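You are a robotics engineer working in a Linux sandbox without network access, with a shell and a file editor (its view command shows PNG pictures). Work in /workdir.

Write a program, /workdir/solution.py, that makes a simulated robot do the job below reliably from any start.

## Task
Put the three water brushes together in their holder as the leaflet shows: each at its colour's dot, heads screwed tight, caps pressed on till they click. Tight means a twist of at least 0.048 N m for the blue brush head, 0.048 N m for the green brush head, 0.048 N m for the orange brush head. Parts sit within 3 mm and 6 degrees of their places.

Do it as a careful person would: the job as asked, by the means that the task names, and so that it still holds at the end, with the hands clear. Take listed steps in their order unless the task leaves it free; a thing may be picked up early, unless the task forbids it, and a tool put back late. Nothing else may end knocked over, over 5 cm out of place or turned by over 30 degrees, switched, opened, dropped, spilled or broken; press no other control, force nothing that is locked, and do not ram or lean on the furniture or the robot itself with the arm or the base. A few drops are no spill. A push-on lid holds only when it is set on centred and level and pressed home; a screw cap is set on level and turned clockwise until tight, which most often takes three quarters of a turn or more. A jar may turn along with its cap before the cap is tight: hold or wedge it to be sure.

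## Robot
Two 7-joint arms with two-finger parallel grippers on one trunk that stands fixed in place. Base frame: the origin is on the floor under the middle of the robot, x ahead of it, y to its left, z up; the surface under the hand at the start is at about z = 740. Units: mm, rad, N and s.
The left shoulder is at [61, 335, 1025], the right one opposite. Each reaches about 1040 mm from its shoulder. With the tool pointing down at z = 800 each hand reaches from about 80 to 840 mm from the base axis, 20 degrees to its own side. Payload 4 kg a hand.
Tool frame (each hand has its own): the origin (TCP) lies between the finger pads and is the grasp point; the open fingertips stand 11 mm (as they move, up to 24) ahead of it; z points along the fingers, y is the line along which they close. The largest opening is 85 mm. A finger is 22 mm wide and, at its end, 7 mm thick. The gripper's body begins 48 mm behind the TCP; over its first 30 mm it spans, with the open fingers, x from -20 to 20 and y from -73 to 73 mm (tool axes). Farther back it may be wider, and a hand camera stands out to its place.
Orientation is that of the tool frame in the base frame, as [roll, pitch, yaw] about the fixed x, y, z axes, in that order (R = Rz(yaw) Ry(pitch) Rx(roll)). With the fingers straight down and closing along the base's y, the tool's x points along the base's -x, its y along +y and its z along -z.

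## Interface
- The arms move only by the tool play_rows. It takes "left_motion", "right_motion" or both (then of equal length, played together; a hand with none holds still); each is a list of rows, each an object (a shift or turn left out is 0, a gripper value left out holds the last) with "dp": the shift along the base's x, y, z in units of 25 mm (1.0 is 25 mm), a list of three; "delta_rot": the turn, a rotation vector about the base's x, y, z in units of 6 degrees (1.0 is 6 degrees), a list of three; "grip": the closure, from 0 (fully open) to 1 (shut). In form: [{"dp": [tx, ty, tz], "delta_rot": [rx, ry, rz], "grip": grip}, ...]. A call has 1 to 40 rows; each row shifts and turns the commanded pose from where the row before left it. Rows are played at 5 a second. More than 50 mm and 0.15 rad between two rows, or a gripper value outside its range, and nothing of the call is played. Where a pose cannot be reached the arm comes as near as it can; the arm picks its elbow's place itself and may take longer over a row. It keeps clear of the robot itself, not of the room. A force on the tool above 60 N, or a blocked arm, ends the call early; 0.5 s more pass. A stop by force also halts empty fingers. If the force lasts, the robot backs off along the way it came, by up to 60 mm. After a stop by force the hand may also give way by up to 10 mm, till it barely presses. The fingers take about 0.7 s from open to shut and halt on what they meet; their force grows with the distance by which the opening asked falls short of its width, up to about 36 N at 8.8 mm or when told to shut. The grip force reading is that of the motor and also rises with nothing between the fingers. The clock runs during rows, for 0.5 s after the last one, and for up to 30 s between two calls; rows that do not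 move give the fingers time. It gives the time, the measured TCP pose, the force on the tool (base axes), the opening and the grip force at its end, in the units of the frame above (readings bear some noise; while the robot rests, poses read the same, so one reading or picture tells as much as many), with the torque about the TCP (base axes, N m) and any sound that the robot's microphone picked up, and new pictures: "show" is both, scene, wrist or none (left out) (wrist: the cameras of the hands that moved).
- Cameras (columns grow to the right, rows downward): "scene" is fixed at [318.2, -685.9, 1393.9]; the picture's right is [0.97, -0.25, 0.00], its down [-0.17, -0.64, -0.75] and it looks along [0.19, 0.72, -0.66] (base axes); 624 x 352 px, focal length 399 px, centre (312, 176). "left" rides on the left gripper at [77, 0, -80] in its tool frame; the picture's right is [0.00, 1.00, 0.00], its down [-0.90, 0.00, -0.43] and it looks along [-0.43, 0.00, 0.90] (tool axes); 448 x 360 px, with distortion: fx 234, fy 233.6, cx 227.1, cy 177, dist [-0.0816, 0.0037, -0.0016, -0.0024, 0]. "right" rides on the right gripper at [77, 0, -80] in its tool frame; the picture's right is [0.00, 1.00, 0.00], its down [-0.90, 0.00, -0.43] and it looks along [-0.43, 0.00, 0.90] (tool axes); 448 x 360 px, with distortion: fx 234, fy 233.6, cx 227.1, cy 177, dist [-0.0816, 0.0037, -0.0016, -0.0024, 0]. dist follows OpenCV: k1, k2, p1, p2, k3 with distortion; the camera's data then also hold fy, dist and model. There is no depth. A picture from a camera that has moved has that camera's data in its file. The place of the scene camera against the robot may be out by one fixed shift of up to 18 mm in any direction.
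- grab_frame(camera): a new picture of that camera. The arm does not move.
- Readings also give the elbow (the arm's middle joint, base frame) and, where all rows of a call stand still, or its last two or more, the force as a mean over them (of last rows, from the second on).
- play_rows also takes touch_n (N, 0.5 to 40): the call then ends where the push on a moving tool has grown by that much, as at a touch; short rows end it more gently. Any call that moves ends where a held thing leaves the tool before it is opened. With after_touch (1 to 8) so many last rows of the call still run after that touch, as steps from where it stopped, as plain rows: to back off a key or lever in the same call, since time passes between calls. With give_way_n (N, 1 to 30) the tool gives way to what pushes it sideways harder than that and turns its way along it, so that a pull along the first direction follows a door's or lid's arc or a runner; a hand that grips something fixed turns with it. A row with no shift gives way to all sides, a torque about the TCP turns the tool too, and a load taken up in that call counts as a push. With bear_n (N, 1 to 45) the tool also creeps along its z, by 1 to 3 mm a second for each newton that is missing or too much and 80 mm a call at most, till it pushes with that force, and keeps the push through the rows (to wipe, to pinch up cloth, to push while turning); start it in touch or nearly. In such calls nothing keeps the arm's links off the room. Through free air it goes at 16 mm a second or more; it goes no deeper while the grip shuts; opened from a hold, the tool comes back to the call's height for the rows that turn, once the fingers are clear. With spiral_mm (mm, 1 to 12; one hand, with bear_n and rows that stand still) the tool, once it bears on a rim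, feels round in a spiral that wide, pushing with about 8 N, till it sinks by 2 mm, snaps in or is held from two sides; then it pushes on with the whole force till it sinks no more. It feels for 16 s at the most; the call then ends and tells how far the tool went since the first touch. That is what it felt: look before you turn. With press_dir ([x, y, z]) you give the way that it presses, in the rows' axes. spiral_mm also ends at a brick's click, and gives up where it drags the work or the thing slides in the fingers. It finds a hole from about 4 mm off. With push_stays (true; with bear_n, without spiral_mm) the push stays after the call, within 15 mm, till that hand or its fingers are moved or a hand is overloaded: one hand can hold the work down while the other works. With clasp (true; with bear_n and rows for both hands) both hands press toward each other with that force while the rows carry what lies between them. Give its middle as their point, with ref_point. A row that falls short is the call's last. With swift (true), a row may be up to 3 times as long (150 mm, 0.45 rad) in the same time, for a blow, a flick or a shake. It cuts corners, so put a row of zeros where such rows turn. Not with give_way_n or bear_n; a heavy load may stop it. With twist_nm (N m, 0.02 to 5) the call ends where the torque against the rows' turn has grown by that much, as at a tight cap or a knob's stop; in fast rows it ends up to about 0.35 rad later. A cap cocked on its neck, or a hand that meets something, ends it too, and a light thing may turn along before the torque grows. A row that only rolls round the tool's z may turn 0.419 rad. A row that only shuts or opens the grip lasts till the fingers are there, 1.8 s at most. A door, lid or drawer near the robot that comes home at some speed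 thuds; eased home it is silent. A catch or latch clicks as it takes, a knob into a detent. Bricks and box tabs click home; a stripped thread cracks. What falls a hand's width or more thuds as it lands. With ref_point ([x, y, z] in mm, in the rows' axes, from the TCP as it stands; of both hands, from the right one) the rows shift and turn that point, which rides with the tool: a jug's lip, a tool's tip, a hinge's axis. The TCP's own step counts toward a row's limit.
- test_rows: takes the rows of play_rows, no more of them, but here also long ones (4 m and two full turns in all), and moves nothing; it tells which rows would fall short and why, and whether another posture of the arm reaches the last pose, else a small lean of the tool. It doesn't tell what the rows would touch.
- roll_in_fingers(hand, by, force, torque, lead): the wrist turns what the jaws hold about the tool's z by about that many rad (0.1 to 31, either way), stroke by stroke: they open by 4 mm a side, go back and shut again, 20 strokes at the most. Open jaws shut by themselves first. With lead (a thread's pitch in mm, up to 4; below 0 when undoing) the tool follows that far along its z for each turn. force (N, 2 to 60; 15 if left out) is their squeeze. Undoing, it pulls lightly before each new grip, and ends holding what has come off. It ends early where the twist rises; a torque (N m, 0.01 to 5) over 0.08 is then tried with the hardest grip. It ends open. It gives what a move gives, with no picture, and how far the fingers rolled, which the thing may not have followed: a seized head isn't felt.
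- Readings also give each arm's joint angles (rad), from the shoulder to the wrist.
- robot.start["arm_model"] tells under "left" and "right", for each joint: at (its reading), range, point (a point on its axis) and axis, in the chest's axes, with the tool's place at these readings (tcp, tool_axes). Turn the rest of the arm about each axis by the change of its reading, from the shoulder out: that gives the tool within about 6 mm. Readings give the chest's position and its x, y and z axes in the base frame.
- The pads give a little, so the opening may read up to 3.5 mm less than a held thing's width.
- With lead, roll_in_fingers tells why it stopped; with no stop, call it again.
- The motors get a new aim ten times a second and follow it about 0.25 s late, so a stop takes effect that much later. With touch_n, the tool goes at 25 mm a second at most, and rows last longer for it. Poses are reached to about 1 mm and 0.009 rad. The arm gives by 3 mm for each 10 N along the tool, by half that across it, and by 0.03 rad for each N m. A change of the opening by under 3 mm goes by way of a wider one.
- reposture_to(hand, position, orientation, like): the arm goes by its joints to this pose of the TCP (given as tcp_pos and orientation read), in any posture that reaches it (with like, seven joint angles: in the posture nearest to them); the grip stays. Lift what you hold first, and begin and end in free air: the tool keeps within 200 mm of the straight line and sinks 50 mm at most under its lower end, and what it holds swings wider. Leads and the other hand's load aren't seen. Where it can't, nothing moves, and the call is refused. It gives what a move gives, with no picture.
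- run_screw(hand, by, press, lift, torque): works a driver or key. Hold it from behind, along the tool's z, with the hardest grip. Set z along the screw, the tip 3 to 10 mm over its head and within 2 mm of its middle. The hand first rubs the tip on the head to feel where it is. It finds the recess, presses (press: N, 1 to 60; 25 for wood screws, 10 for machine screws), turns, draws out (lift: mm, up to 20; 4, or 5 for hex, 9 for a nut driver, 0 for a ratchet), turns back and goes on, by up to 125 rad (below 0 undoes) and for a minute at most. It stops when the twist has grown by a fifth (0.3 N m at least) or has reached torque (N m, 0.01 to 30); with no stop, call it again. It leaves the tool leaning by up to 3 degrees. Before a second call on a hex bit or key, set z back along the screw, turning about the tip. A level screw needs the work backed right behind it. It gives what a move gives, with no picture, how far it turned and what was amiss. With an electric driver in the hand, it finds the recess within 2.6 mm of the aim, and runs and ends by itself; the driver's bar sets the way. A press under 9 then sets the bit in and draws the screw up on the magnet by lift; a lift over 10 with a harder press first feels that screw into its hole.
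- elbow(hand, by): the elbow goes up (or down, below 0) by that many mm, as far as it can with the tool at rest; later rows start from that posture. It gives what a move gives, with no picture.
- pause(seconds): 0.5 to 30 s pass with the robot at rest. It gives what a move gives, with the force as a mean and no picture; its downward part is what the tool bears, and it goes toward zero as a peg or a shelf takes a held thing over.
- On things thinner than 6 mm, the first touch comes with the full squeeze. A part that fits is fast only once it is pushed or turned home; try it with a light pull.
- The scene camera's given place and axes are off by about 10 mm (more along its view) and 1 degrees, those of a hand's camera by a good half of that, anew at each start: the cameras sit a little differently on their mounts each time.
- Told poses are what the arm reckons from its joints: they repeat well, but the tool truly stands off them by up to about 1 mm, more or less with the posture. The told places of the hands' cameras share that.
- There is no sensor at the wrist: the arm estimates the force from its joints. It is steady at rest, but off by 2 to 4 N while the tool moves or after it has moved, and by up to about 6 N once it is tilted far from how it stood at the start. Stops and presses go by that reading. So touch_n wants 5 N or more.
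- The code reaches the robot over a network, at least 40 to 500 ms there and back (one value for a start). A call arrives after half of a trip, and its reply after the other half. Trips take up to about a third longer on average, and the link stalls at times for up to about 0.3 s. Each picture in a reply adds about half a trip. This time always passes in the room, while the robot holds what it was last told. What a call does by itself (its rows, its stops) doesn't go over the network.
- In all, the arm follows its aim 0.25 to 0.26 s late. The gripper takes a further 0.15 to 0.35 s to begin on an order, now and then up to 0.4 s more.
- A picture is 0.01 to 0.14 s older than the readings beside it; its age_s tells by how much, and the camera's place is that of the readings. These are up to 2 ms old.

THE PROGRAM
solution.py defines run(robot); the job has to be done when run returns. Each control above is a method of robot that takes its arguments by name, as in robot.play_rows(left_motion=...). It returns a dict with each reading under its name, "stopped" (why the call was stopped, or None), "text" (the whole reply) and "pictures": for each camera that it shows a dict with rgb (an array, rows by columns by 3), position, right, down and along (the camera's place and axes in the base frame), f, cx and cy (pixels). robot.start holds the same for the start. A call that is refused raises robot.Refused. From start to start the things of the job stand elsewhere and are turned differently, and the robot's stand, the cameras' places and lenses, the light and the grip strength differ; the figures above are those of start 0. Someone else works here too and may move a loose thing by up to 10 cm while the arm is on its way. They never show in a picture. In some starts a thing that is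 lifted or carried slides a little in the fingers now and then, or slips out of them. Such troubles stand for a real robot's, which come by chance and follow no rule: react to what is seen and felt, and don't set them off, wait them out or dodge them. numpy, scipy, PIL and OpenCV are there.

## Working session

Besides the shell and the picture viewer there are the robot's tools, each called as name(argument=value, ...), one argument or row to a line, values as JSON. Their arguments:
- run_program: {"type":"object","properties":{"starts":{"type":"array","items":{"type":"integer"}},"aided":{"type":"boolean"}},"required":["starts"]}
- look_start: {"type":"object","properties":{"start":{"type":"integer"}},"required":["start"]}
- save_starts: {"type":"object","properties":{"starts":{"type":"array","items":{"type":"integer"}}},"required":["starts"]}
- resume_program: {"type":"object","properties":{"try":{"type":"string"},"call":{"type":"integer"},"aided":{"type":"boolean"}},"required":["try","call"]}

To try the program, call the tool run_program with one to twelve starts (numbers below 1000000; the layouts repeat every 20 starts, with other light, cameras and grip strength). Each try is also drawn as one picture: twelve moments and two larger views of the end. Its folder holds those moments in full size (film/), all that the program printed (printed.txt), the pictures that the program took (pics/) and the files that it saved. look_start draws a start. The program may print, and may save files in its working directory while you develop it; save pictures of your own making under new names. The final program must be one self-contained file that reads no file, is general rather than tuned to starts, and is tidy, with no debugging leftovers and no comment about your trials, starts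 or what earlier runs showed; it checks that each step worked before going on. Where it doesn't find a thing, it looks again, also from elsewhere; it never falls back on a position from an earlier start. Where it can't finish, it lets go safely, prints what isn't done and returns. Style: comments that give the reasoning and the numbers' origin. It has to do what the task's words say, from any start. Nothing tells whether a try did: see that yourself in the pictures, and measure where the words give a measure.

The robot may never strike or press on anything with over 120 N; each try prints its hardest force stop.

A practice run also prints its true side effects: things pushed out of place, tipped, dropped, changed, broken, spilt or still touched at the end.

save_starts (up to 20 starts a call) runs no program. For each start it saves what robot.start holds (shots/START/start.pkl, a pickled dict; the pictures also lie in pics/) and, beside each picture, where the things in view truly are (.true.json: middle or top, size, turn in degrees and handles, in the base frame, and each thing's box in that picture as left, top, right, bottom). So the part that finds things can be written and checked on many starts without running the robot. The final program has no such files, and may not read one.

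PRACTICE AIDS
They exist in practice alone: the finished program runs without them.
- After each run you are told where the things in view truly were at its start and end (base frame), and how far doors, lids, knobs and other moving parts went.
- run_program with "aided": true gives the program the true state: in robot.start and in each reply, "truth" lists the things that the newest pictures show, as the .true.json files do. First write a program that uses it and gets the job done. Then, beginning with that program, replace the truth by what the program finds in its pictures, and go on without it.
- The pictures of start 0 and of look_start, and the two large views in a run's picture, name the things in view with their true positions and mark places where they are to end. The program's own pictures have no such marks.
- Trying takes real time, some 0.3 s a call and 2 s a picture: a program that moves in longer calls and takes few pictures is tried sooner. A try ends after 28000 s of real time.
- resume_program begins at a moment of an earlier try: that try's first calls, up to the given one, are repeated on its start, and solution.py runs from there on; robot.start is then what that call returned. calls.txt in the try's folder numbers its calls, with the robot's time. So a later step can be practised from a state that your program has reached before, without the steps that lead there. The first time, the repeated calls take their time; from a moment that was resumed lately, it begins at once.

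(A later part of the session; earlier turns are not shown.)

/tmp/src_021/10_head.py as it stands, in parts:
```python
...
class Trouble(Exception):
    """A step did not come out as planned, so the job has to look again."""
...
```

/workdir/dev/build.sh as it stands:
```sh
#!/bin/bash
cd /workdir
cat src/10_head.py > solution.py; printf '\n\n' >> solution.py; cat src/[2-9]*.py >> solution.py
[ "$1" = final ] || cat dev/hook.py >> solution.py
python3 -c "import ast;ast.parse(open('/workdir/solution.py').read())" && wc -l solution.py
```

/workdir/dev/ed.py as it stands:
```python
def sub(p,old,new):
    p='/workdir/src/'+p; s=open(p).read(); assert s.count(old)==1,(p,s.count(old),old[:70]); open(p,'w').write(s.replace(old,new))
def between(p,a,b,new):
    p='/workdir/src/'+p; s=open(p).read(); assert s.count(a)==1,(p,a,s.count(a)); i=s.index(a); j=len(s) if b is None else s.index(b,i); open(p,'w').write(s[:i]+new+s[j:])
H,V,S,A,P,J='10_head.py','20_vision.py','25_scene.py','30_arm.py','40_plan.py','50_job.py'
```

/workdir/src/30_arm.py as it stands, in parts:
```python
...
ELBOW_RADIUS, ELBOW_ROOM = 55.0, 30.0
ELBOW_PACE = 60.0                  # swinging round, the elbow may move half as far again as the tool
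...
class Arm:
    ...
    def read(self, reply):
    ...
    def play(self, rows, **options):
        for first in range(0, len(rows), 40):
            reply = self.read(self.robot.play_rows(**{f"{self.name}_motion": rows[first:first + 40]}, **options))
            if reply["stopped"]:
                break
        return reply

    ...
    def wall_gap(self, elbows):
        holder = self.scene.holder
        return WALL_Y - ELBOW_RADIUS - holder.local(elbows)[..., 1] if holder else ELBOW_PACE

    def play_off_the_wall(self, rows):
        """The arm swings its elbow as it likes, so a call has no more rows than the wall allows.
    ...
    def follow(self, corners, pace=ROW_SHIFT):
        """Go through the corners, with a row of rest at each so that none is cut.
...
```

```bash
cd /workdir; python3 - <<'E'
exec(open('dev/ed.py').read())
between(A,'''    def play_off_the_wall(self, rows):''','''    def follow(self''','''    def play_off_the_wall(self, rows):
        """The arm swings its elbow as it likes, so a call has no more rows than the wall allows.

        An elbow that draws near the wall is raised, which brings it back over the shoulder.
        With the wrist nearly straight two joints line up, and the elbow may swing twice as fast.
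        """
        if self.wall_gap(self.elbow) < ELBOW_ROOM:
            self.read(self.robot.elbow(hand=self.name, by=80.0))
        while rows:
            gap, faster = self.wall_gap(self.elbow), ELBOW_PACE * (abs(self.joints[5]) < 30)
            count = max(1, int(gap / (ELBOW_PACE + faster)))
            if self.play(rows[:count])["stopped"]:
                raise Trouble(f"the {self.name} arm was stopped on its way")
            rows = rows[count:]
            if self.wall_gap(self.elbow) < min(gap - 2, ELBOW_ROOM + ELBOW_PACE):
                self.read(self.robot.elbow(hand=self.name, by=80.0))
                if self.wall_gap(self.elbow) < min(gap - 2, ELBOW_ROOM + faster):
                    raise Trouble(f"the {self.name} elbow comes too near the wall")

''')
E
cat src/20_vision.py
```

```text
# ---------------------------------------------------------------------------- pictures

WOOD_CHROMA = np.array([0.08, -0.14])   # log(R/G), log(B/G) of the board under white light
DARK_FLOOR = 4.0                        # grey levels added, so that noise in black has no hue


def ramp(x, low, high):
    return np.clip((x - low) / (high - low), 0.0, 1.0)


class Lens:
    """What is learnt about one camera: its true seat on its mount, and its colour cast."""

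    def __init__(self):
        self.seat = np.zeros(6)
        self.cast = np.zeros(2)


class View:
    """One picture with its camera, and for each part colour a map (0..1) of where it shows."""

    def __init__(self, picture, lens, tool, opening):
        self.lens, self.tool, self.opening = lens, tool, opening
        self.rgb = np.asarray(picture["rgb"], np.float32)
        axes = np.array([picture[k] for k in ("right", "down", "along")], float).T
        self.told = Pose(picture["position"], Rotation.from_matrix(axes).as_matrix())
        self.focal = np.array([picture["f"], picture.get("fy", picture["f"])], float)
        self.centre = np.array([picture["cx"], picture["cy"]], float)
        self.dist = np.array(picture.get("dist", np.zeros(5)), float)
        self.size = np.array(self.rgb.shape[1::-1])
        self.paint()

    def paint(self):
        log = np.log(cv2.GaussianBlur(self.rgb, (0, 0), 0.7) + DARK_FLOOR)
        r = log[..., 0] - log[..., 1] - float(self.lens.cast[0])
        b = log[..., 2] - log[..., 1] - float(self.lens.cast[1])
        self.red, self.blue, self.light = r, b, log.mean(axis=2)
        # In (r, b) the plastics lie near: green (-0.7, -0.5), blue (-0.5, 0.55), orange
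        # (0.6, -0.9); gloss draws them toward (0, 0). The brown holder has the hue of orange
        # but is darker and paler, so the darker a pixel, the purer it must be to count.
        brown = np.interp(log[..., 0], [3.0, 4.0, 5.0, 5.4], [1.55, 1.05, 0.85, 0.6])
        self.maps = {
            "green": ramp(-r, 0.08, 0.36) * ramp(-b, -0.1, 0.05),
            "blue": ramp(b - r, 0.15, 0.55) * ramp(b + 0.4 * r, 0.0, 0.12),
            "orange": ramp(r - b - brown, -0.18, 0.18) * ramp(r, 0.12, 0.25),
        }
        # Blur carries orange some pixels into the dark wood, so it ends where it is half as bright.
        bright = cv2.dilate(self.rgb[..., 0] * self.maps["orange"], np.ones((7, 7), np.uint8))
        self.maps["orange"] *= ramp(self.rgb[..., 0] / (bright + 1.0), 0.35, 0.6)
        # Where glare or a mirrored board pales a part, it is still tinted more than its ground.
        self.tints = {"green": -1.2 * r - 0.3 * b, "blue": b - r, "orange": 0.7 * (r - b)}

    @property
    def camera(self):
        return self.told.nudged(self.lens.seat)

    def pixels(self, seen):
        """Pixels of points given in the camera's own frame (OpenCV's lens model)."""
        xy = seen[..., :2] / np.maximum(seen[..., 2:], 1.0)
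        xy = xy / np.maximum(1.0, np.linalg.norm(xy, axis=-1, keepdims=True) / 1.9)
        x, y = xy[..., 0], xy[..., 1]
        k1, k2, p1, p2, k3 = self.dist
        rr = x * x + y * y
        radial = 1 + rr * (k1 + rr * (k2 + rr * k3))
        u = x * radial + 2 * p1 * x * y + p2 * (rr + 2 * x * x)
        v = y * radial + 2 * p2 * x * y + p1 * (rr + 2 * y * y)
        return np.stack([u, v], axis=-1) * self.focal + self.centre

    def project(self, points):
        return self.pixels(self.camera.local(points))

    def rays(self, px):
        px = np.asarray(px, float)
        seen = np.concatenate([(px - self.centre) / self.focal, np.ones(px.shape[:-1] + (1,))], -1)
        for _ in range(12):
            seen[..., :2] += (px - self.pixels(seen)) / self.focal
        return seen @ self.camera.R.T

    def on_level(self, px, z):
        """Where the pixels' rays meet the level z."""
        origin, rays = self.camera.p, self.rays(px)
        return origin + rays * ((z - origin[2]) / np.minimum(rays[..., 2:], -0.02))

    def inside(self, px, margin=0.0):
        return np.all((px >= margin) & (px <= self.size - 1 - margin), axis=-1)

    def sample(self, image, px):
        grid = np.asarray(px, np.float32).reshape(len(px), -1, 2)
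        out = cv2.remap(image, grid, None, cv2.INTER_LINEAR, borderMode=cv2.BORDER_REPLICATE)
        return out.reshape(np.shape(px)[:-1] + image.shape[2:])

    def blobs(self, colour, least):
        count, labels, stats, _ = cv2.connectedComponentsWithStats(
            (self.maps[colour] > 0.5).astype(np.uint8))
        return [np.argwhere(labels == i)[:, ::-1].astype(float)
                for i in range(1, count) if stats[i, cv2.CC_STAT_AREA] >= least]

    def edges(self, image, px, normals, reach, least):
        """Along each outward normal, the place where `image` steps down by `least` or more.

        The step is found in `image`; its place is then refined to a part of a pixel by seeing
        how the colours on its two sides mix.
        """
        t = np.arange(-reach - 2.0, reach + 2.01, 0.5)
        profile = self.sample(image, px[:, None] + t[:, None] * normals[:, None])
        step = (profile[:, :-8] + profile[:, 2:-6] - profile[:, 6:-2] - profile[:, 8:]) / 2
        t = t[4:-4]
        best = np.argmax(step * (1 - 0.4 * np.abs(t) / reach), axis=1)
        good = step[np.arange(len(px)), best] > least
        offset, t = t[best], np.arange(-2.5, 2.51, 0.5)
        for _ in range(2):
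            rgb = self.sample(self.rgb, px[:, None] + (offset[:, None] + t)[..., None] * normals[:, None])
            outer = rgb[:, -2:].mean(axis=1, keepdims=True)
            span = rgb[:, :2].mean(axis=1, keepdims=True) - outer
            share = ((rgb[:, 2:-2] - outer) * span).sum(-1) / ((span * span).sum(-1) + 1.0)
            offset = offset + 0.5 * np.clip(share, 0.0, 1.0).sum(axis=1) - 1.75
        found = px + offset[:, None] * normals
        return found, good & self.inside(found, 3.0)


def learn_cast(view, holder):
    """Take the camera's colour cast from the bare board round the holder."""
    spots = [(x, y, -HOLDER_HIGH) for x in (-150, -120, -90, -60, 60, 90, 120) for y in range(-140, 141, 10)]
    px = view.project(holder.at(spots))
    px = px[view.inside(px)]
    light, top = view.sample(view.light, px), view.sample(view.rgb, px).max(axis=1)
    px = px[(light > np.median(light) - 0.3) & (top < 245)]       # neither fingers nor burnt out
    if len(px) > 10:
        chroma = np.array([np.median(view.sample(m, px)) for m in (view.red, view.blue)])
        view.lens.cast = np.clip(view.lens.cast + chroma - WOOD_CHROMA, -0.25, 0.25)
        view.paint()


def settle(residuals, start, spread, scale=0.5):
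    """Robust least squares; `spread` is how far each unknown is expected to be from zero.

    Neighbouring edge points err alike, so each is counted as being good to 1.5 px only.
    """
    spread = np.asarray(spread, float)

    def cost(x):
        miss = residuals(x * spread)
        miss = np.sign(miss) * scale * np.sqrt(np.log1p((miss / scale) ** 2))     # Cauchy's loss
        return np.concatenate([miss / 1.5, x])
    return least_squares(cost, np.asarray(start, float) / spread, max_nfev=12).x * spread


# ---------------------------------------------------------------------------- the holder

RING_POINTS = 24
RING = np.array([about_z(a)[:, 0] for a in np.arange(0, 360, 360 / RING_POINTS)])


def holder_guesses(view, top_z):
    """Poses (with each colour's slot) that the blue and the green dot in the picture allow."""
    def dots(colour):
        spots = [view.on_level(blob, top_z) for blob in view.blobs(colour, 4)]
        return [s.mean(axis=0) for s in spots if np.ptp(s, axis=0).max() < 4 * DOT_R]

    for blue, green, order in itertools.product(dots("blue"), dots("green"), itertools.permutations(SLOTS)):
        slot = dict(zip(COLOURS, order))
        apart = slot["blue"] - slot["green"]
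        if abs(np.linalg.norm(blue - green) / abs(apart) - 1) < 0.2:
            rot = about_z(heading((blue - green) / apart) - 90)
            pose = Pose((blue + green) / 2 - rot @ [DOT_X, (slot["blue"] + slot["green"]) / 2, 0], rot)
            if view.sample(view.red, view.project(pose.at([(DOT_X, slot["orange"], 0)])))[0] > 0.15:
                yield pose, slot


def spot_holder(view, top_z, filled=()):
    """The holder's pose, slots and edge points in a picture, or None.

    The leaflet shows dots too, so a guess counts only if the dots and holes all have their
    edges where the holder's measures put them.
    """
    best, best_share = None, 0.5
    for guess, slot in holder_guesses(view, top_z):
        pose, evidence, shares = fit_holder(view, guess, slot, filled, (5, 5, 10, 0.015, 0.015, 0.05))
        share = np.sort(shares)[:2 + 2 * len(filled)].mean()
        if share > best_share:
            best, best_share = (pose, slot, evidence), share
    return best


def holder_edges(view, holder, slot, filled, reach):
    """Points on the dots, the empty holes and the top's rim, and where the picture has them.

    Each point also gets a number: 0 to 2 for the dots, 3 to 5 for the holes, 6 for the rim.
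    """
    def sides(half, middle, count):
        for i, sign in itertools.product((0, 1), (-1, 1)):
            out = sign * np.eye(3)[i]
            along = np.linspace(-0.7, 0.7, count)[:, None] * half[1 - i] * np.eye(3)[1 - i]
            yield middle + out * half[i] + along, np.tile(out, (count, 1))

    groups = []
    for i, (colour, y) in enumerate(slot.items()):
        image = view.light + view.red if colour == "orange" else view.maps[colour]
        groups.append((i, image, [DOT_X, y, 0] + DOT_R * RING, RING))
        if colour not in filled:
            groups += [(3 + i, -view.light, *side)
                       for side in sides(HOLE_HALF, np.array([0, y, 0]), RING_POINTS // 4)]
    eye = holder.local(view.camera.p)
    for points, out in sides(HOLDER_HALF, np.zeros(3), 20):
        if (eye - points[0]) @ out[0] < -5:          # only a far rim stands against the board
            groups.append((6, -view.light, points, out))
    found = []
    for number, image, points, out in groups:
        px = view.project(holder.at(points))
        tangent = view.project(holder.at(points + 0.1 * np.cross(UP, out))) - px
        normals = unit(tangent[:, ::-1] * [1, -1])
        normals *= np.sign(((view.project(holder.at(points + 0.1 * out)) - px) * normals).sum(1))[:, None]
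        edge, good = view.edges(image, px, normals, reach, 0.22)
        found.append((points[good], normals[good], edge[good], np.full(good.sum(), number)))
    return [np.concatenate(column) for column in zip(*found)]


def fit_holder(view, holder, slot, filled=(), spread=(3, 3, 0.5, 0.001, 0.001, 0.03)):
    """Refine the holder's pose in one view.

    Gives the pose, the edge points that agree with it, and their share on each dot and hole.
    """
    step, camera = np.zeros(6), view.camera
    for reach in (6, 3, 2):
        points, normals, edge, number = holder_edges(view, holder.nudged(step), slot, filled, reach)

        def miss(x):
            return ((view.pixels(camera.local(holder.nudged(x).at(points))) - edge) * normals).sum(1)
        step = settle(miss, step, spread, scale=reach / 4)
    agree = np.abs(miss(step)) < 1.0
    shares = np.bincount(number[agree], minlength=7)[:6] / RING_POINTS
    return holder.nudged(step), (points[agree], normals[agree], edge[agree]), shares


def calibrate(views, evidence, holder):
    """Find the camera's seat and the holder's pose from views with the wrist turned about.

    The description puts a hand's camera about 6 mm and 0.6 degrees off its given place. Each
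    view also gets a small shift of its own, since the arm stands up to 1 mm off what it tells.
    """
    lens = views[0].lens

    def miss(x):
        pose = holder.nudged(np.r_[x[6:9], 0, 0, x[9]])
        return np.concatenate([
            ((view.pixels(view.told.nudged(x[:6]).local(pose.at(points) + shift)) - edge) * normals).sum(1)
            for view, (points, normals, edge), shift in zip(views, evidence, x[10:].reshape(-1, 3))])
    spread = np.r_[[5.0] * 3, [0.012] * 3, [20.0] * 3, 0.1, [0.25] * 3 * len(views)]
    x = np.r_[lens.seat, np.zeros(len(spread) - 6)]
    for scale in (30.0, 0.5):
        x = settle(miss, x, spread, scale)
    lens.seat = x[:6]
    return holder.nudged(np.r_[x[6:9], 0, 0, x[9]]), float(np.abs(x[10:]).max())


# ---------------------------------------------------------------------------- the parts

def piece_points(kind):
    """The corners of each convex piece; a barrel's section is between an oval and a box."""
    a = np.radians(np.arange(0, 360, 11.25))
    circle = np.stack([np.cos(a), np.sin(a)], axis=1)
    flattened = np.sign(circle) * np.abs(circle) ** 0.8 * [FLAT_WIDTH / WIDTH["barrel"], 1]
    return [np.vstack([np.c_[r * (flattened if (kind, i) == ("barrel", 0) else circle), np.full(len(a), z)]
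                       for z, r in rings]) for i, rings in enumerate(SHAPE[kind])]


PIECES = {kind: piece_points(kind) for kind in KINDS}


class Part:
    def __init__(self, kind, colour):
        self.kind, self.colour, self.name = kind, colour, f"{colour} {kind}"
        self.pose = None         # None while its place is not known
        self.last_seen = None
        self.done = False

    def lose(self):
        if self.pose is not None:
            self.last_seen = self.pose.p
        self.pose, self.done = None, False


def outline(view, kind, pose):
    """Points (in the part's frame) on the rim of its coloured image, their pixels and normals."""
    seen_as = view.camera.inverse() * pose
    hulls = []
    for corners in PIECES[kind]:
        seen = seen_as.at(corners)
        if seen[:, 2].min() < 15:
            return np.zeros((0, 3)), np.zeros((0, 2)), np.zeros((0, 2))
        flat = seen[:, :2] / seen[:, 2:] * view.focal          # before the lens bends lines
        order = cv2.convexHull(flat.astype(np.float32), returnPoints=False).ravel()
        side = np.roll(flat[order], -1, axis=0) - flat[order]
        hulls.append((corners[order], flat[order], unit(side[:, ::-1] * [1, -1]), side))
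    # Seen from the tip's side, the white piece stands before the coloured ones and bounds them too.
    white_leads = seen_as.inverse().p[2] > SHAPE[kind][-1][0][0]
    found = []
    for i, (corners, flat, normals, side) in enumerate(hulls[:COLOURED[kind] + white_leads]):
        ends = np.r_[0, np.cumsum(np.linalg.norm(side, axis=1))]
        s = np.linspace(0, ends[-1], int(np.clip(ends[-1] / 2, 12, 200)), endpoint=False)
        j = np.searchsorted(ends, s, side="right") - 1
        share = ((s - ends[j]) / np.maximum(ends[j + 1] - ends[j], 1e-9))[:, None]
        at = flat[j] + share * side[j]
        beyond = np.full(len(s), np.inf)                       # px outside the nearest other piece
        for _, other, other_normals, _ in hulls[:i] + hulls[i + 1:]:
            beyond = np.minimum(beyond, ((at[:, None] - other) * other_normals).sum(-1).max(axis=1))
        outward = 1.0 if i < COLOURED[kind] else -1.0
        shows = outward * beyond > 1.0
        points = corners[j] + share * (np.roll(corners, -1, axis=0)[j] - corners[j])
        found.append((points[shows], outward * normals[j][shows]))
    points, normals = (np.vstack(column) for column in zip(*found))
    return points, view.pixels(seen_as.at(points)), normals


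class Sight:
    """What one picture can tell about one part, leaving out where other things hide it.

    Nothing but the fingers comes before a held part, yet its own colour behind it hides its rim.
    """

    def __init__(self, scene, view, part, held=False):
        self.scene, self.view, self.kind = scene, view, part.kind
        self.map, self.tint = view.maps[part.colour], view.tints[part.colour]
        self.hidden = np.zeros(self.map.shape, np.uint8)
        shapes = list(view.tool.at(box_corners(gripper_boxes(view.opening)[:8])))
        for other in scene.parts:
            if other is not part and other.pose is not None and (other.colour == part.colour or not held):
                shapes += [other.pose.at(corners) for corners in PIECES[other.kind]]
        shapes.append(scene.holder.at([DOT_X, scene.slot[part.colour], 0.0] + (DOT_R + 1.0) * RING))
        for corners in shapes:
            seen = view.camera.local(corners)
            if seen[:, 2].min() > 15:
                cv2.fillConvexPoly(self.hidden, cv2.convexHull(np.int32(view.pixels(seen).round())), 1)
        self.hidden = cv2.dilate(self.hidden, np.ones((3, 3), np.uint8))

    def taken_for(self, kind):
        other = copy.copy(self)
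        other.kind = kind
        return other

    def shows(self, points):
        seen = self.view.camera.local(points)
        px = self.view.pixels(seen)
        free = self.view.inside(px, 3) & (seen[:, 2] > 15)
        column, row = np.int32(px[free].round()).T
        free[free] = self.hidden[row, column] == 0
        return free & ~self.scene.behind_wood(self.view.camera.p, points)

    def rim(self, pose):
        points, px, normals = outline(self.view, self.kind, pose)
        keep = self.shows(pose.at(points))
        return points[keep], px[keep], normals[keep]

    def share(self, pose):
        """How much of the outline shows."""
        points = outline(self.view, self.kind, pose)[0]
        return self.shows(pose.at(points)).mean() if len(points) else 0.0

    def has(self, pose):
        """Whether the part's colour is where `pose` puts it; None if that place does not show."""
        points = pose.along(np.linspace(0.4, 1.6, 7) * MIDDLE[self.kind])
        points = points[self.shows(points)]
        if len(points) < 5:
            return None
        return bool(self.view.sample(self.map, self.view.project(points)).mean() > 0.2)

    def foot_offset(self, pose):
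        """How far along its axis the part's foot shows beyond where `pose` puts it.

        Gives None if that place is hidden, and infinity if there is no foot within about 6 mm.
        """
        _, px, normals = self.rim(pose)
        foot, further = self.view.project(pose.along([0.0, -1.0]))
        at_foot, per_mm = normals @ unit(further - foot) > 0.8, np.linalg.norm(further - foot)
        if at_foot.sum() < 3 or per_mm < 0.4:
            return None
        px, normals = px[at_foot], normals[at_foot]
        edge, good = self.view.edges(self.map, px, normals, np.ceil(6 * per_mm), 0.25)
        return np.median(((edge - px) * normals).sum(1)[good]) / per_mm if good.mean() > 0.5 else np.inf


def match(sights, pose, slack=0.0):
    """The share of the outline where the part's colour, or at least its tint, ends.

    Five points that count for nothing keep a glimpse from scoring as well as a full view. Colour
    where a head has its white bristles, as on a cap, halves the score.
    """
    total, count = 0.0, 5
    for sight in sights:
        view, (_, px, normals) = sight.view, sight.rim(pose)
        if len(px):
            inner, outer = (view.sample(sight.tint, px + out * normals) for out in (-1 - slack, 2 + slack))
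            within, beyond = (view.sample(sight.map, px + out * normals) for out in (-1 - slack, 1.5 + slack))
            score = (np.maximum(ramp(inner - outer, 0.03, 0.15), within) * (1 - beyond)).sum()
            if sight.kind == "head":
                score *= 1 - 0.5 * view.sample(sight.map, view.project(pose.along([41.0, 43.0]))).min()
            total, count = total + score, count + len(px)
    return total / count


def fit_part(sights, pose, spread, reaches=(7, 3, 2)):
    """Refine a part's pose on its outline; `spread` is per shift and turn in its own frame.

    Blur and shading make a part look a little fatter or thinner, which is fitted along.
    """
    pivot = np.array([0, 0, MIDDLE[sights[0].kind]])
    x = np.zeros(7)
    for reach in reaches:
        evidence = []
        for sight in sights:
            points, px, normals = sight.rim(pose.nudged(x[:6], pivot))
            if len(points):
                edge, good = sight.view.edges(sight.map, px, normals, reach, 0.3)
                evidence.append((sight.view, points[good], normals[good], edge[good]))
        if sum(len(e[1]) for e in evidence) < 8:
            break

        def miss(x):
            moved = pose.nudged(x[:6], pivot)
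            return np.concatenate([((view.project(moved.at(points)) - edge) * normals).sum(1) + x[6]
                                   for view, points, normals, edge in evidence])
        x = settle(miss, x, np.r_[spread, 0.3], scale=reach / 4)
    return pose.nudged(x[:6], pivot)


def end_for_end(kind, pose):
    return pose * Pose([0, 0, 2 * MIDDLE[kind]], np.diag([1.0, -1.0, -1.0]))


def neck_sign(sights, pose):
    """Above 0 if the barrel's white neck is at the end where `pose` has it; 0 if it does not show.

    The neck's log(B/R) is 0.13 or more above that of the wood beside it; the shadow at a foot
    gives up to 0.06. What is bluer than white counts as white.
    """
    votes = 0.0
    for sight, sign in itertools.product(sights, (1, -1)):
        end = pose if sign > 0 else end_for_end("barrel", pose)
        neck, view = end.along([96.0, 98.0]), sight.view
        aside = unit(np.cross(end.axis, neck[0] - view.camera.p))
        points = np.vstack([neck + mm * aside for mm in (-2.0, 0.0, 2.0, -10.0, 10.0)])
        if sight.shows(points).all():
            white = view.sample(view.blue - view.red, view.project(points)).clip(max=0.03)
            votes += sign * ramp(np.sort(white[:6])[3:].mean() - white[6:].mean(), 0.06, 0.13)
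    return votes


def mouth_sign(sights, pose):
    """Above 0 if the cap's open end is at the foot of `pose`; 0 if neither end shows.

    The mouth is over three times as dark as the cap's side; the closed end is not.
    """
    darkness = {}
    for sight, sign in itertools.product(sights, (1, -1)):
        end = pose if sign > 0 else end_for_end("cap", pose)
        points, view = end.along([0.0, 14.0, 21.0, 28.0]), sight.view
        if angle_between(-end.axis, view.camera.p - end.p) < 68 and sight.shows(points).all():
            light = view.sample(view.light, view.project(points))
            darkness.setdefault(sign, []).append(np.median(light[1:]) - light[0])
    return sum(sign * (np.median(values) - 1.0) for sign, values in darkness.items())
```

```bash
cd /workdir; dev/build.sh final; awk 'length>120' solution.py | wc -l; python3 -m pyflakes solution.py 2>&1 | head; cp -r src /tmp/src_023; cp solution.py /tmp/final_023.py
```

```text
1925 solution.py
0
python3.13: No module named pyflakes
```

run_program(
  starts=[112,113,114,115,116,117,118,119,120,121,122,123],
)

```text
start 112: the program ran to its end; ended at 806 s after 415 calls; force stops 0; side effects: none; picture: runs/023_start112/film.png
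truly, at the start (base frame, mm): blue brush barrel middle [514.0, 310.0, 764.0], turned -90.0 degrees; green brush barrel middle [514.0, 380.0, 764.0], turned -90.0 degrees; orange brush barrel middle [514.0, 240.0, 764.0], turned -90.0 degrees; blue brush head middle [474.0, -214.0, 784.0], turned -84.0 degrees; blue brush cap middle [598.0, -142.0, 779.0], turned 146.0 degrees; green brush head middle [421.0, -93.0, 784.0], turned 69.0 degrees; green brush cap middle [626.0, -296.0, 779.0], turned 117.0 degrees; orange brush head middle [478.0, -133.0, 784.0], turned -14.0 degrees; orange brush cap middle [579.0, -113.0, 779.0], turned -95.0 degrees; brush holder middle [535.0, 70.0, 775.0], turned -90.0 degrees; drawing board middle [510.0, 70.0, 757.0], turned -90.0 degrees; blue painting shirt middle [801.0, -291.0, 778.0], its own corners (two of the hem, then the upper outer ends) [[778.0, -320.0, 745.0], [788.0, -262.0, 745.0], [768.0, -196.0, 745.0], [844.0, -341.0, 745.0]], the middle of its top edge [805.0, -256.0, 804.0], 18% lying open; washing basket middle [795.0, -280.0, 770.0], turned -90.0 degrees
truly, at the end (base frame, mm): blue brush barrel middle [536.0, 131.0, 815.0], turned -90.0 degrees; green brush barrel middle [535.0, 71.0, 815.0], turned -91.0 degrees; orange brush barrel middle [535.0, 10.0, 815.0], turned -90.0 degrees; blue brush head middle [536.0, 131.0, 882.0], turned -77.0 degrees; blue brush cap middle [536.0, 131.0, 895.0], turned 152.0 degrees; green brush head middle [535.0, 71.0, 882.0], turned 71.0 degrees; green brush cap middle [535.0, 71.0, 895.0], turned 121.0 degrees; orange brush head middle [535.0, 10.0, 882.0], turned -1.0 degrees; orange brush cap middle [535.0, 10.0, 895.0], turned -94.0 degrees; brush holder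 middle [535.0, 71.0, 775.0], turned -90.0 degrees; drawing board middle [510.0, 70.0, 757.0], turned -90.0 degrees; water brush leaflet middle [810.0, 68.0, 873.0], turned -91.0 degrees
Trying again: no way to the seat of the blue barrel was found.
Trying again: the left arm did not get where it was sent.
All three brushes are put together.

start 113: the program ran to its end; ended at 1614 s after 797 calls; force stops 0; side effects: none; picture: runs/023_start113/film.png
truly, at the start (base frame, mm): blue brush barrel middle [464.0, 210.0, 764.0], turned -90.0 degrees; green brush barrel middle [464.0, 280.0, 764.0], turned -90.0 degrees; orange brush barrel middle [464.0, 140.0, 764.0], turned -90.0 degrees; blue brush head middle [369.0, -360.0, 784.0], turned 116.0 degrees; blue brush cap middle [567.0, -261.0, 779.0], turned -155.0 degrees; green brush head middle [339.0, -222.0, 784.0], turned -50.0 degrees; green brush cap middle [529.0, -437.0, 747.0], turned 180.0 degrees; orange brush head middle [461.0, -310.0, 784.0], turned -50.0 degrees; orange brush cap middle [489.0, -163.0, 779.0], turned -54.0 degrees; brush holder middle [485.0, -30.0, 775.0], turned -90.0 degrees; drawing board middle [460.0, -30.0, 757.0], turned -90.0 degrees; blue painting shirt middle [751.0, -391.0, 778.0], its own corners (two of the hem, then the upper outer ends) [[728.0, -421.0, 745.0], [738.0, -362.0, 745.0], [719.0, -296.0, 745.0], [794.0, -441.0, 745.0]], the middle of its top edge [755.0, -356.0, 804.0], 18% lying open; washing basket middle [745.0, -380.0, 770.0], turned -90.0 degrees; water brush leaflet middle [804.0, -32.0, 873.0], turned -92.0 degrees
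truly, at the end (base frame, mm): blue brush barrel middle [486.0, 31.0, 815.0], turned -91.0 degrees; green brush barrel middle [485.0, -30.0, 815.0], turned -91.0 degrees; orange brush barrel middle [485.0, -89.0, 815.0], turned -91.0 degrees; blue brush head middle [486.0, 31.0, 882.0], turned 166.0 degrees; blue brush cap middle [486.0, 31.0, 895.0], turned -153.0 degrees; green brush head middle [485.0, -30.0, 882.0], turned -1.0 degrees; green brush cap middle [611.0, -315.0, 765.0], turned 156.0 degrees; orange brush head middle [485.0, -89.0, 882.0], turned -8.0 degrees; orange brush cap middle [485.0, -89.0, 895.0], turned -56.0 degrees; brush holder middle [485.0, -30.0, 775.0], turned -90.0 degrees; drawing board middle [460.0, -30.0, 757.0], turned -90.0 degrees; water brush leaflet middle [804.0, -32.0, 873.0], turned -92.0 degrees
Trying again: the orange head has slid in the fingers.
Trying again: the green head has slid in the fingers.
Trying again: the green cap slipped out of the fingers.
Trying again: the way to the green cap has changed.
Trying again: no grip on the green cap was found.
Trying again: no grip on the green cap was found.
Trying again: no grip on the green cap was found.
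Trying again: no grip on the green cap was found.
Trying again: no grip on the green cap was found.
Trying again: no grip on the green cap was found.
Trying again: no grip on the green cap was found.
Trying again: no grip on the green cap was found.
Trying again: no grip on the green cap was found.
Trying again: no grip on the green cap was found.
Trying again: no grip on the green cap was found.
Trying again: no grip on the green cap was found.
Trying again: no grip on the green cap was found.
Trying again: no grip on the green cap was found.
Trying again: no grip on the green cap was found.
Trying again: no grip on the green cap was found.
Trying again: no grip on the green cap was found.
Trying again: no grip on the green cap was found.
Not done: green cap.

start 114: the program ran to its end; ended at 738 s after 410 calls; force stops 0; side effects: none; picture: runs/023_start114/film.png
truly, at the start (base frame, mm): blue brush barrel middle [515.0, 160.0, 764.0], turned -90.0 degrees; green brush barrel middle [515.0, 230.0, 764.0], turned -90.0 degrees; orange brush barrel middle [515.0, 90.0, 764.0], turned -90.0 degrees; blue brush head middle [505.0, -523.0, 747.0], turned 160.0 degrees; blue brush cap middle [504.0, -302.0, 779.0], turned -35.0 degrees; green brush head middle [418.0, -242.0, 784.0], turned -151.0 degrees; green brush cap middle [536.0, -370.0, 779.0], turned -109.0 degrees; orange brush head middle [448.0, -303.0, 784.0], turned 48.0 degrees; orange brush cap middle [630.0, -240.0, 779.0], turned -133.0 degrees; brush holder middle [535.0, -80.0, 775.0], turned -90.0 degrees; drawing board middle [510.0, -80.0, 757.0], turned -90.0 degrees; blue painting shirt middle [800.0, -441.0, 778.0], its own corners (two of the hem, then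 the upper outer ends) [[778.0, -471.0, 745.0], [788.0, -413.0, 745.0], [768.0, -346.0, 745.0], [844.0, -491.0, 745.0]], the middle of its top edge [805.0, -406.0, 804.0], 18% lying open; washing basket middle [795.0, -430.0, 770.0], turned -90.0 degrees; water brush leaflet middle [805.0, -80.0, 873.0], turned -90.0 degrees
truly, at the end (base frame, mm): blue brush barrel middle [536.0, -19.0, 815.0], turned -91.0 degrees; green brush barrel middle [536.0, -80.0, 815.0], turned -91.0 degrees; orange brush barrel middle [536.0, -140.0, 815.0], turned -91.0 degrees; blue brush head middle [536.0, -19.0, 882.0], turned 90.0 degrees; blue brush cap middle [536.0, -19.0, 895.0], turned -31.0 degrees; green brush head middle [536.0, -80.0, 882.0], turned -95.0 degrees; green brush cap middle [536.0, -80.0, 895.0], turned -107.0 degrees; orange brush head middle [536.0, -140.0, 882.0], turned 11.0 degrees; orange brush cap middle [536.0, -140.0, 895.0], turned -137.0 degrees; brush holder middle [535.0, -80.0, 775.0], turned -90.0 degrees; drawing board middle [510.0, -80.0, 757.0], turned -90.0 degrees; water brush leaflet middle [805.0, -80.0, 873.0], turned -90.0 degrees
All three brushes are put together.

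start 115: the program ran to its end; ended at 1007 s after 506 calls; force stops 0; side effects: none; picture: runs/023_start115/film.png
truly, at the start (base frame, mm): blue brush barrel middle [564.0, 160.0, 764.0], turned -90.0 degrees; green brush barrel middle [564.0, 230.0, 764.0], turned -90.0 degrees; orange brush barrel middle [564.0, 90.0, 764.0], turned -90.0 degrees; blue brush head middle [536.0, -449.0, 784.0], turned -113.0 degrees; blue brush cap middle [688.0, -362.0, 779.0], turned -62.0 degrees; green brush head middle [525.0, -221.0, 784.0], turned 39.0 degrees; green brush cap middle [697.0, -404.0, 779.0], turned 56.0 degrees; orange brush head middle [483.0, -353.0, 784.0], turned 160.0 degrees; orange brush cap middle [673.0, -207.0, 779.0], turned 177.0 degrees; brush holder middle [585.0, -80.0, 775.0], turned -90.0 degrees; drawing board middle [560.0, -80.0, 757.0], turned -90.0 degrees
truly, at the end (base frame, mm): blue brush barrel middle [585.0, -19.0, 815.0], turned -90.0 degrees; green brush barrel middle [586.0, -79.0, 815.0], turned -91.0 degrees; orange brush barrel middle [586.0, -139.0, 815.0], turned -89.0 degrees; blue brush head middle [585.0, -19.0, 882.0], turned -117.0 degrees; blue brush cap middle [585.0, -19.0, 895.0], turned -51.0 degrees; green brush head middle [586.0, -79.0, 882.0], turned 106.0 degrees; green brush cap middle [586.0, -79.0, 895.0], turned 63.0 degrees; orange brush head middle [586.0, -139.0, 882.0], turned 163.0 degrees; orange brush cap middle [586.0, -139.0, 895.0], turned 175.0 degrees; brush holder middle [585.0, -79.0, 775.0], turned -90.0 degrees; drawing board middle [560.0, -80.0, 757.0], turned -90.0 degrees; water brush leaflet middle [879.0, -75.0, 873.0], turned -90.0 degrees
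Trying again: the left arm did not get where it was sent.
Trying again: the orange cap is not where it was.
All three brushes are put together.

start 116: the program ran to its end; ended at 928 s after 436 calls; force stops 0; side effects: none; picture: runs/023_start116/film.png
truly, at the start (base frame, mm): blue brush barrel middle [514.0, 310.0, 764.0], turned -90.0 degrees; green brush barrel middle [514.0, 380.0, 764.0], turned -90.0 degrees; orange brush barrel middle [514.0, 240.0, 764.0], turned -90.0 degrees; blue brush head middle [455.0, -281.0, 784.0], turned -23.0 degrees; blue brush cap middle [545.0, -113.0, 779.0], turned -31.0 degrees; green brush head middle [478.0, -74.0, 784.0], turned -175.0 degrees; green brush cap middle [595.0, -210.0, 779.0], turned 77.0 degrees; orange brush head middle [485.0, -121.0, 784.0], turned 69.0 degrees; orange brush cap middle [606.0, -72.0, 779.0], turned -64.0 degrees; brush holder middle [535.0, 70.0, 775.0], turned -90.0 degrees; drawing board middle [510.0, 70.0, 757.0], turned -90.0 degrees; water brush leaflet middle [802.0, 65.0, 873.0], turned -89.0 degrees; yellow painting shirt middle [789.0, 431.0, 778.0], its own corners (two of the hem, then the upper outer ends) [[812.0, 461.0, 745.0], [802.0, 403.0, 745.0], [821.0, 337.0, 745.0], [746.0, 482.0, 745.0]], the middle of its top edge [785.0, 396.0, 804.0], 17% lying open
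truly, at the end (base frame, mm): blue brush barrel middle [536.0, 131.0, 815.0], turned -90.0 degrees; green brush barrel middle [536.0, 71.0, 815.0], turned -90.0 degrees; orange brush barrel middle [536.0, 11.0, 815.0], turned -91.0 degrees; blue brush head middle [536.0, 131.0, 882.0], turned 58.0 degrees; blue brush cap middle [536.0, 131.0, 895.0], turned -35.0 degrees; green brush head middle [536.0, 71.0, 882.0], turned -172.0 degrees; green brush cap middle [536.0, 71.0, 895.0], turned 39.0 degrees; orange brush head middle [536.0, 11.0, 882.0], turned 67.0 degrees; orange brush cap middle [536.0, 11.0, 895.0], turned -62.0 degrees; brush holder middle [535.0, 71.0, 775.0], turned -90.0 degrees; drawing board middle [510.0, 70.0, 757.0], turned -90.0 degrees; water brush leaflet middle [802.0, 65.0, 873.0], turned -89.0 degrees
Trying again: no way to the seat of the blue barrel was found.
Trying again: the left arm did not get where it was sent.
Trying again: the green cap has slid in the fingers.
All three brushes are put together.

start 117: the program ran to its end; ended at 1072 s after 499 calls; force stops 0; side effects: none; picture: runs/023_start117/film.png
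truly, at the start (base frame, mm): blue brush barrel middle [514.0, 360.0, 764.0], turned -90.0 degrees; green brush barrel middle [514.0, 430.0, 764.0], turned -90.0 degrees; orange brush barrel middle [514.0, 290.0, 764.0], turned -90.0 degrees; blue brush head middle [467.0, -221.0, 784.0], turned -132.0 degrees; blue brush cap middle [603.0, -98.0, 779.0], turned 54.0 degrees; green brush head middle [368.0, -79.0, 784.0], turned -87.0 degrees; green brush cap middle [540.0, -191.0, 779.0], turned 46.0 degrees; orange brush head middle [498.0, -153.0, 784.0], turned 38.0 degrees; orange brush cap middle [521.0, 9.0, 779.0], turned -17.0 degrees; brush holder middle [535.0, 120.0, 775.0], turned -90.0 degrees; drawing board middle [510.0, 120.0, 757.0], turned -90.0 degrees
truly, at the end (base frame, mm): blue brush barrel middle [536.0, 180.0, 815.0], turned -90.0 degrees; green brush barrel middle [536.0, 120.0, 815.0], turned -90.0 degrees; orange brush barrel middle [536.0, 59.0, 815.0], turned -89.0 degrees; blue brush head middle [536.0, 180.0, 882.0], turned -133.0 degrees; blue brush cap middle [536.0, 180.0, 895.0], turned 77.0 degrees; green brush head middle [536.0, 120.0, 882.0], turned -75.0 degrees; green brush cap middle [536.0, 120.0, 895.0], turned 56.0 degrees; orange brush head middle [536.0, 59.0, 882.0], turned 42.0 degrees; orange brush cap middle [536.0, 59.0, 895.0], turned -19.0 degrees; brush holder middle [535.0, 120.0, 775.0], turned -90.0 degrees; drawing board middle [510.0, 120.0, 757.0], turned -90.0 degrees; water brush leaflet middle [819.0, 117.0, 873.0], turned -92.0 degrees
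Trying again: no way to the seat of the orange barrel was found.
Trying again: the green head has slid in the fingers.
All three brushes are put together.

start 118: the program ran to its end; ended at 827 s after 386 calls; force stops 0; side effects: none; picture: runs/023_start118/film.png
truly, at the start (base frame, mm): blue brush barrel middle [414.0, 210.0, 764.0], turned -90.0 degrees; green brush barrel middle [414.0, 280.0, 764.0], turned -90.0 degrees; orange brush barrel middle [414.0, 140.0, 764.0], turned -90.0 degrees; blue brush head middle [332.0, -393.0, 784.0], turned -104.0 degrees; blue brush cap middle [494.0, -281.0, 779.0], turned -54.0 degrees; green brush head middle [332.0, -136.0, 784.0], turned 111.0 degrees; green brush cap middle [389.0, -301.0, 779.0], turned -99.0 degrees; orange brush head middle [345.0, -219.0, 784.0], turned -36.0 degrees; orange brush cap middle [437.0, -162.0, 779.0], turned 144.0 degrees; water brush leaflet middle [703.0, -30.0, 873.0], turned -93.0 degrees; brush holder middle [435.0, -30.0, 775.0], turned -90.0 degrees; drawing board middle [410.0, -30.0, 757.0], turned -90.0 degrees; yellow painting shirt middle [689.0, 331.0, 778.0], its own corners (two of the hem, then the upper outer ends) [[712.0, 361.0, 745.0], [702.0, 303.0, 745.0], [721.0, 237.0, 745.0], [646.0, 382.0, 745.0]], the middle of its top edge [685.0, 296.0, 804.0], 17% lying open; washing basket middle [695.0, 320.0, 770.0], turned -90.0 degrees; blue painting shirt middle [701.0, -391.0, 778.0], its own corners (two of the hem, then the upper outer ends) [[678.0, -421.0, 745.0], [688.0, -362.0, 745.0], [669.0, -296.0, 745.0], [744.0, -441.0, 745.0]], the middle of its top edge [705.0, -356.0, 804.0], 18% lying open; washing basket middle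 [695.0, -380.0, 770.0], turned -90.0 degrees
truly, at the end (base frame, mm): blue brush barrel middle [435.0, 30.0, 815.0], turned -90.0 degrees; green brush barrel middle [435.0, -30.0, 815.0], turned -90.0 degrees; orange brush barrel middle [435.0, -90.0, 815.0], turned -91.0 degrees; blue brush head middle [435.0, 30.0, 882.0], turned -4.0 degrees; blue brush cap middle [435.0, 30.0, 895.0], turned -52.0 degrees; green brush head middle [435.0, -30.0, 882.0], turned 113.0 degrees; green brush cap middle [435.0, -30.0, 895.0], turned -95.0 degrees; orange brush head middle [435.0, -90.0, 882.0], turned 9.0 degrees; orange brush cap middle [435.0, -90.0, 895.0], turned 153.0 degrees; brush holder middle [435.0, -30.0, 775.0], turned -90.0 degrees; drawing board middle [410.0, -30.0, 757.0], turned -90.0 degrees; water brush leaflet middle [703.0, -30.0, 873.0], turned -93.0 degrees; yellow painting shirt middle [689.0, 331.0, 778.0], its own corners (two of the hem, then the upper outer ends) [[712.0, 361.0, 745.0], [702.0, 303.0, 745.0], [721.0, 237.0, 745.0], [646.0, 382.0, 745.0]], the middle of its top edge [685.0, 296.0, 804.0], 17% lying open; washing basket middle [695.0, 320.0, 770.0], turned -90.0 degrees
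All three brushes are put together.

start 119: the program ran to its end; ended at 785 s after 375 calls; force stops 0; side effects: none; picture: runs/023_start119/film.png
truly, at the start (base frame, mm): blue brush barrel middle [514.0, 160.0, 764.0], turned -90.0 degrees; green brush barrel middle [514.0, 230.0, 764.0], turned -90.0 degrees; orange brush barrel middle [514.0, 90.0, 764.0], turned -90.0 degrees; blue brush head middle [385.0, -352.0, 784.0], turned 77.0 degrees; blue brush cap middle [603.0, -257.0, 779.0], turned 133.0 degrees; green brush head middle [405.0, -188.0, 784.0], turned 60.0 degrees; green brush cap middle [552.0, -439.0, 779.0], turned -69.0 degrees; orange brush head middle [409.0, -280.0, 784.0], turned 135.0 degrees; orange brush cap middle [525.0, -237.0, 779.0], turned 47.0 degrees; brush holder middle [535.0, -80.0, 775.0], turned -90.0 degrees; drawing board middle [510.0, -80.0, 757.0], turned -90.0 degrees
truly, at the end (base frame, mm): blue brush barrel middle [536.0, -20.0, 815.0], turned -90.0 degrees; green brush barrel middle [536.0, -80.0, 815.0], turned -90.0 degrees; orange brush barrel middle [536.0, -139.0, 815.0], turned -91.0 degrees; blue brush head middle [536.0, -20.0, 882.0], turned 74.0 degrees; blue brush cap middle [536.0, -20.0, 895.0], turned 128.0 degrees; green brush head middle [536.0, -80.0, 882.0], turned 55.0 degrees; green brush cap middle [536.0, -80.0, 895.0], turned -73.0 degrees; orange brush head middle [536.0, -139.0, 882.0], turned -159.0 degrees; orange brush cap middle [536.0, -139.0, 895.0], turned 53.0 degrees; brush holder middle [535.0, -80.0, 775.0], turned -90.0 degrees; drawing board middle [510.0, -80.0, 757.0], turned -90.0 degrees; water brush leaflet middle [805.0, -80.0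, 873.0], turned -90.0 degrees
All three brushes are put together.

start 120: the program ran to its end; ended at 802 s after 383 calls; force stops 0; side effects: none; picture: runs/023_start120/film.png
truly, at the start (base frame, mm): blue brush barrel middle [514.0, 210.0, 764.0], turned -90.0 degrees; green brush barrel middle [514.0, 280.0, 764.0], turned -90.0 degrees; orange brush barrel middle [514.0, 140.0, 764.0], turned -90.0 degrees; blue brush head middle [425.0, -373.0, 784.0], turned 124.0 degrees; blue brush cap middle [480.0, -232.0, 779.0], turned -74.0 degrees; green brush head middle [465.0, -200.0, 784.0], turned -90.0 degrees; green brush cap middle [536.0, -347.0, 779.0], turned 142.0 degrees; orange brush head middle [441.0, -305.0, 784.0], turned 77.0 degrees; orange brush cap middle [642.0, -192.0, 779.0], turned 71.0 degrees; brush holder middle [535.0, -30.0, 775.0], turned -90.0 degrees; drawing board middle [510.0, -30.0, 757.0], turned -90.0 degrees; water brush leaflet middle [813.0, -35.0, 873.0], turned -90.0 degrees; yellow painting shirt middle [789.0, 331.0, 778.0], its own corners (two of the hem, then the upper outer ends) [[812.0, 361.0, 745.0], [802.0, 303.0, 745.0], [821.0, 237.0, 745.0], [746.0, 382.0, 745.0]], the middle of its top edge [785.0, 296.0, 804.0], 17% lying open; washing basket middle [795.0, 320.0, 770.0], turned -90.0 degrees; blue painting shirt middle [801.0, -391.0, 778.0], its own corners (two of the hem, then the upper outer ends) [[778.0, -420.0, 745.0], [788.0, -362.0, 745.0], [769.0, -296.0, 745.0], [844.0, -441.0, 745.0]], the middle of its top edge [805.0, -356.0, 804.0], 18% lying open
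truly, at the end (base frame, mm): blue brush barrel middle [536.0, 30.0, 815.0], turned -91.0 degrees; green brush barrel middle [535.0, -30.0, 815.0], turned -91.0 degrees; orange brush barrel middle [535.0, -90.0, 815.0], turned -91.0 degrees; blue brush head middle [536.0, 30.0, 882.0], turned 170.0 degrees; blue brush cap middle [536.0, 30.0, 895.0], turned -76.0 degrees; green brush head middle [535.0, -30.0, 882.0], turned -120.0 degrees; green brush cap middle [535.0, -30.0, 895.0], turned 137.0 degrees; orange brush head middle [535.0, -90.0, 882.0], turned 148.0 degrees; orange brush cap middle [535.0, -90.0, 895.0], turned 66.0 degrees; brush holder middle [535.0, -30.0, 775.0], turned -90.0 degrees; drawing board middle [510.0, -30.0, 757.0], turned -90.0 degrees; water brush leaflet middle [813.0, -35.0, 873.0], turned -90.0 degrees
All three brushes are put together.

start 121: the program ran to its end; ended at 744 s after 388 calls; force stops 0; side effects: none; picture: runs/023_start121/film.png
truly, at the start (base frame, mm): blue brush barrel middle [464.0, 160.0, 764.0], turned -90.0 degrees; green brush barrel middle [464.0, 230.0, 764.0], turned -90.0 degrees; orange brush barrel middle [464.0, 90.0, 764.0], turned -90.0 degrees; blue brush head middle [370.0, -367.0, 784.0], turned -143.0 degrees; blue brush cap middle [463.0, -329.0, 779.0], turned 23.0 degrees; green brush head middle [343.0, -194.0, 784.0], turned -151.0 degrees; green brush cap middle [400.0, -398.0, 779.0], turned 79.0 degrees; orange brush head middle [351.0, -298.0, 784.0], turned 131.0 degrees; orange brush cap middle [510.0, -280.0, 779.0], turned 14.0 degrees; brush holder middle [485.0, -80.0, 775.0], turned -90.0 degrees; drawing board middle [460.0, -80.0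, 757.0], turned -90.0 degrees; blue painting shirt middle [751.0, -441.0, 778.0], its own corners (two of the hem, then the upper outer ends) [[728.0, -471.0, 745.0], [738.0, -412.0, 745.0], [719.0, -346.0, 745.0], [794.0, -491.0, 745.0]], the middle of its top edge [755.0, -406.0, 804.0], 18% lying open; water brush leaflet middle [755.0, -80.0, 873.0], turned -90.0 degrees
truly, at the end (base frame, mm): blue brush barrel middle [486.0, -19.0, 815.0], turned -90.0 degrees; green brush barrel middle [486.0, -79.0, 815.0], turned -89.0 degrees; orange brush barrel middle [486.0, -139.0, 815.0], turned -92.0 degrees; blue brush head middle [486.0, -19.0, 882.0], turned -79.0 degrees; blue brush cap middle [486.0, -19.0, 895.0], turned 22.0 degrees; green brush head middle [486.0, -79.0, 882.0], turned -145.0 degrees; green brush cap middle [486.0, -79.0, 895.0], turned 74.0 degrees; orange brush head middle [486.0, -139.0, 882.0], turned 178.0 degrees; orange brush cap middle [486.0, -139.0, 895.0], turned 14.0 degrees; brush holder middle [486.0, -80.0, 775.0], turned -90.0 degrees; drawing board middle [460.0, -80.0, 757.0], turned -90.0 degrees; water brush leaflet middle [755.0, -80.0, 873.0], turned -90.0 degrees
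All three brushes are put together.

start 122: the program ran to its end; ended at 774 s after 376 calls; force stops 0; side effects: none; picture: runs/023_start122/film.png
truly, at the start (base frame, mm): blue brush barrel middle [514.0, 210.0, 764.0], turned -90.0 degrees; green brush barrel middle [514.0, 280.0, 764.0], turned -90.0 degrees; orange brush barrel middle [514.0, 140.0, 764.0], turned -90.0 degrees; blue brush head middle [514.0, -287.0, 784.0], turned 135.0 degrees; blue brush cap middle [646.0, -262.0, 779.0], turned -65.0 degrees; green brush head middle [465.0, -147.0, 784.0], turned 124.0 degrees; green brush cap middle [571.0, -401.0, 779.0], turned 60.0 degrees; orange brush head middle [428.0, -267.0, 784.0], turned 157.0 degrees; orange brush cap middle [603.0, -224.0, 779.0], turned -152.0 degrees; brush holder middle [535.0, -30.0, 775.0], turned -90.0 degrees; drawing board middle [510.0, -30.0, 757.0], turned -90.0 degrees
truly, at the end (base frame, mm): blue brush barrel middle [536.0, 31.0, 815.0], turned -90.0 degrees; green brush barrel middle [536.0, -29.0, 815.0], turned -88.0 degrees; orange brush barrel middle [536.0, -90.0, 815.0], turned -91.0 degrees; blue brush head middle [536.0, 31.0, 882.0], turned 137.0 degrees; blue brush cap middle [536.0, 31.0, 895.0], turned -59.0 degrees; green brush head middle [536.0, -29.0, 882.0], turned 125.0 degrees; green brush cap middle [536.0, -29.0, 895.0], turned 64.0 degrees; orange brush head middle [536.0, -90.0, 882.0], turned -163.0 degrees; orange brush cap middle [536.0, -90.0, 895.0], turned -152.0 degrees; brush holder middle [536.0, -30.0, 775.0], turned -90.0 degrees; drawing board middle [510.0, -30.0, 757.0], turned -90.0 degrees; water brush leaflet middle [802.0,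 -31.0, 873.0], turned -92.0 degrees
All three brushes are put together.

start 123: the program ran to its end; ended at 758 s after 387 calls; force stops 0; side effects: none; picture: runs/023_start123/film.png
truly, at the start (base frame, mm): blue brush barrel middle [464.0, 260.0, 764.0], turned -90.0 degrees; green brush barrel middle [464.0, 330.0, 764.0], turned -90.0 degrees; orange brush barrel middle [464.0, 190.0, 764.0], turned -90.0 degrees; blue brush head middle [384.0, -352.0, 784.0], turned 115.0 degrees; blue brush cap middle [553.0, -206.0, 779.0], turned -77.0 degrees; green brush head middle [366.0, -161.0, 784.0], turned -17.0 degrees; green brush cap middle [537.0, -335.0, 779.0], turned -121.0 degrees; orange brush head middle [443.0, -272.0, 784.0], turned 95.0 degrees; orange brush cap middle [566.0, -125.0, 779.0], turned -136.0 degrees; brush holder middle [485.0, 20.0, 775.0], turned -90.0 degrees; drawing board middle [460.0, 20.0, 757.0], turned -90.0 degrees; water brush leaflet middle [771.0, 24.0, 873.0], turned -90.0 degrees; blue painting shirt middle [751.0, -341.0, 778.0], its own corners (two of the hem, then the upper outer ends) [[728.0, -371.0, 745.0], [738.0, -312.0, 745.0], [719.0, -246.0, 745.0], [794.0, -391.0, 745.0]], the middle of its top edge [755.0, -306.0, 804.0], 18% lying open; washing basket middle [745.0, -330.0, 770.0], turned -90.0 degrees
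truly, at the end (base frame, mm): blue brush barrel middle [486.0, 80.0, 815.0], turned -90.0 degrees; green brush barrel middle [485.0, 20.0, 815.0], turned -90.0 degrees; orange brush barrel middle [486.0, -40.0, 815.0], turned -90.0 degrees; blue brush head middle [486.0, 80.0, 882.0], turned 110.0 degrees; blue brush cap middle [486.0, 80.0, 895.0], turned -82.0 degrees; green brush head middle [485.0, 20.0, 882.0], turned -10.0 degrees; green brush cap middle [485.0, 20.0, 895.0], turned -114.0 degrees; orange brush head middle [486.0, -40.0, 882.0], turned 99.0 degrees; orange brush cap middle [486.0, -40.0, 895.0], turned -134.0 degrees; brush holder middle [485.0, 20.0, 775.0], turned -90.0 degrees; drawing board middle [460.0, 20.0, 757.0], turned -90.0 degrees; water brush leaflet middle [771.0, 24.0, 873.0], turned -90.0 degrees
All three brushes are put together.
```

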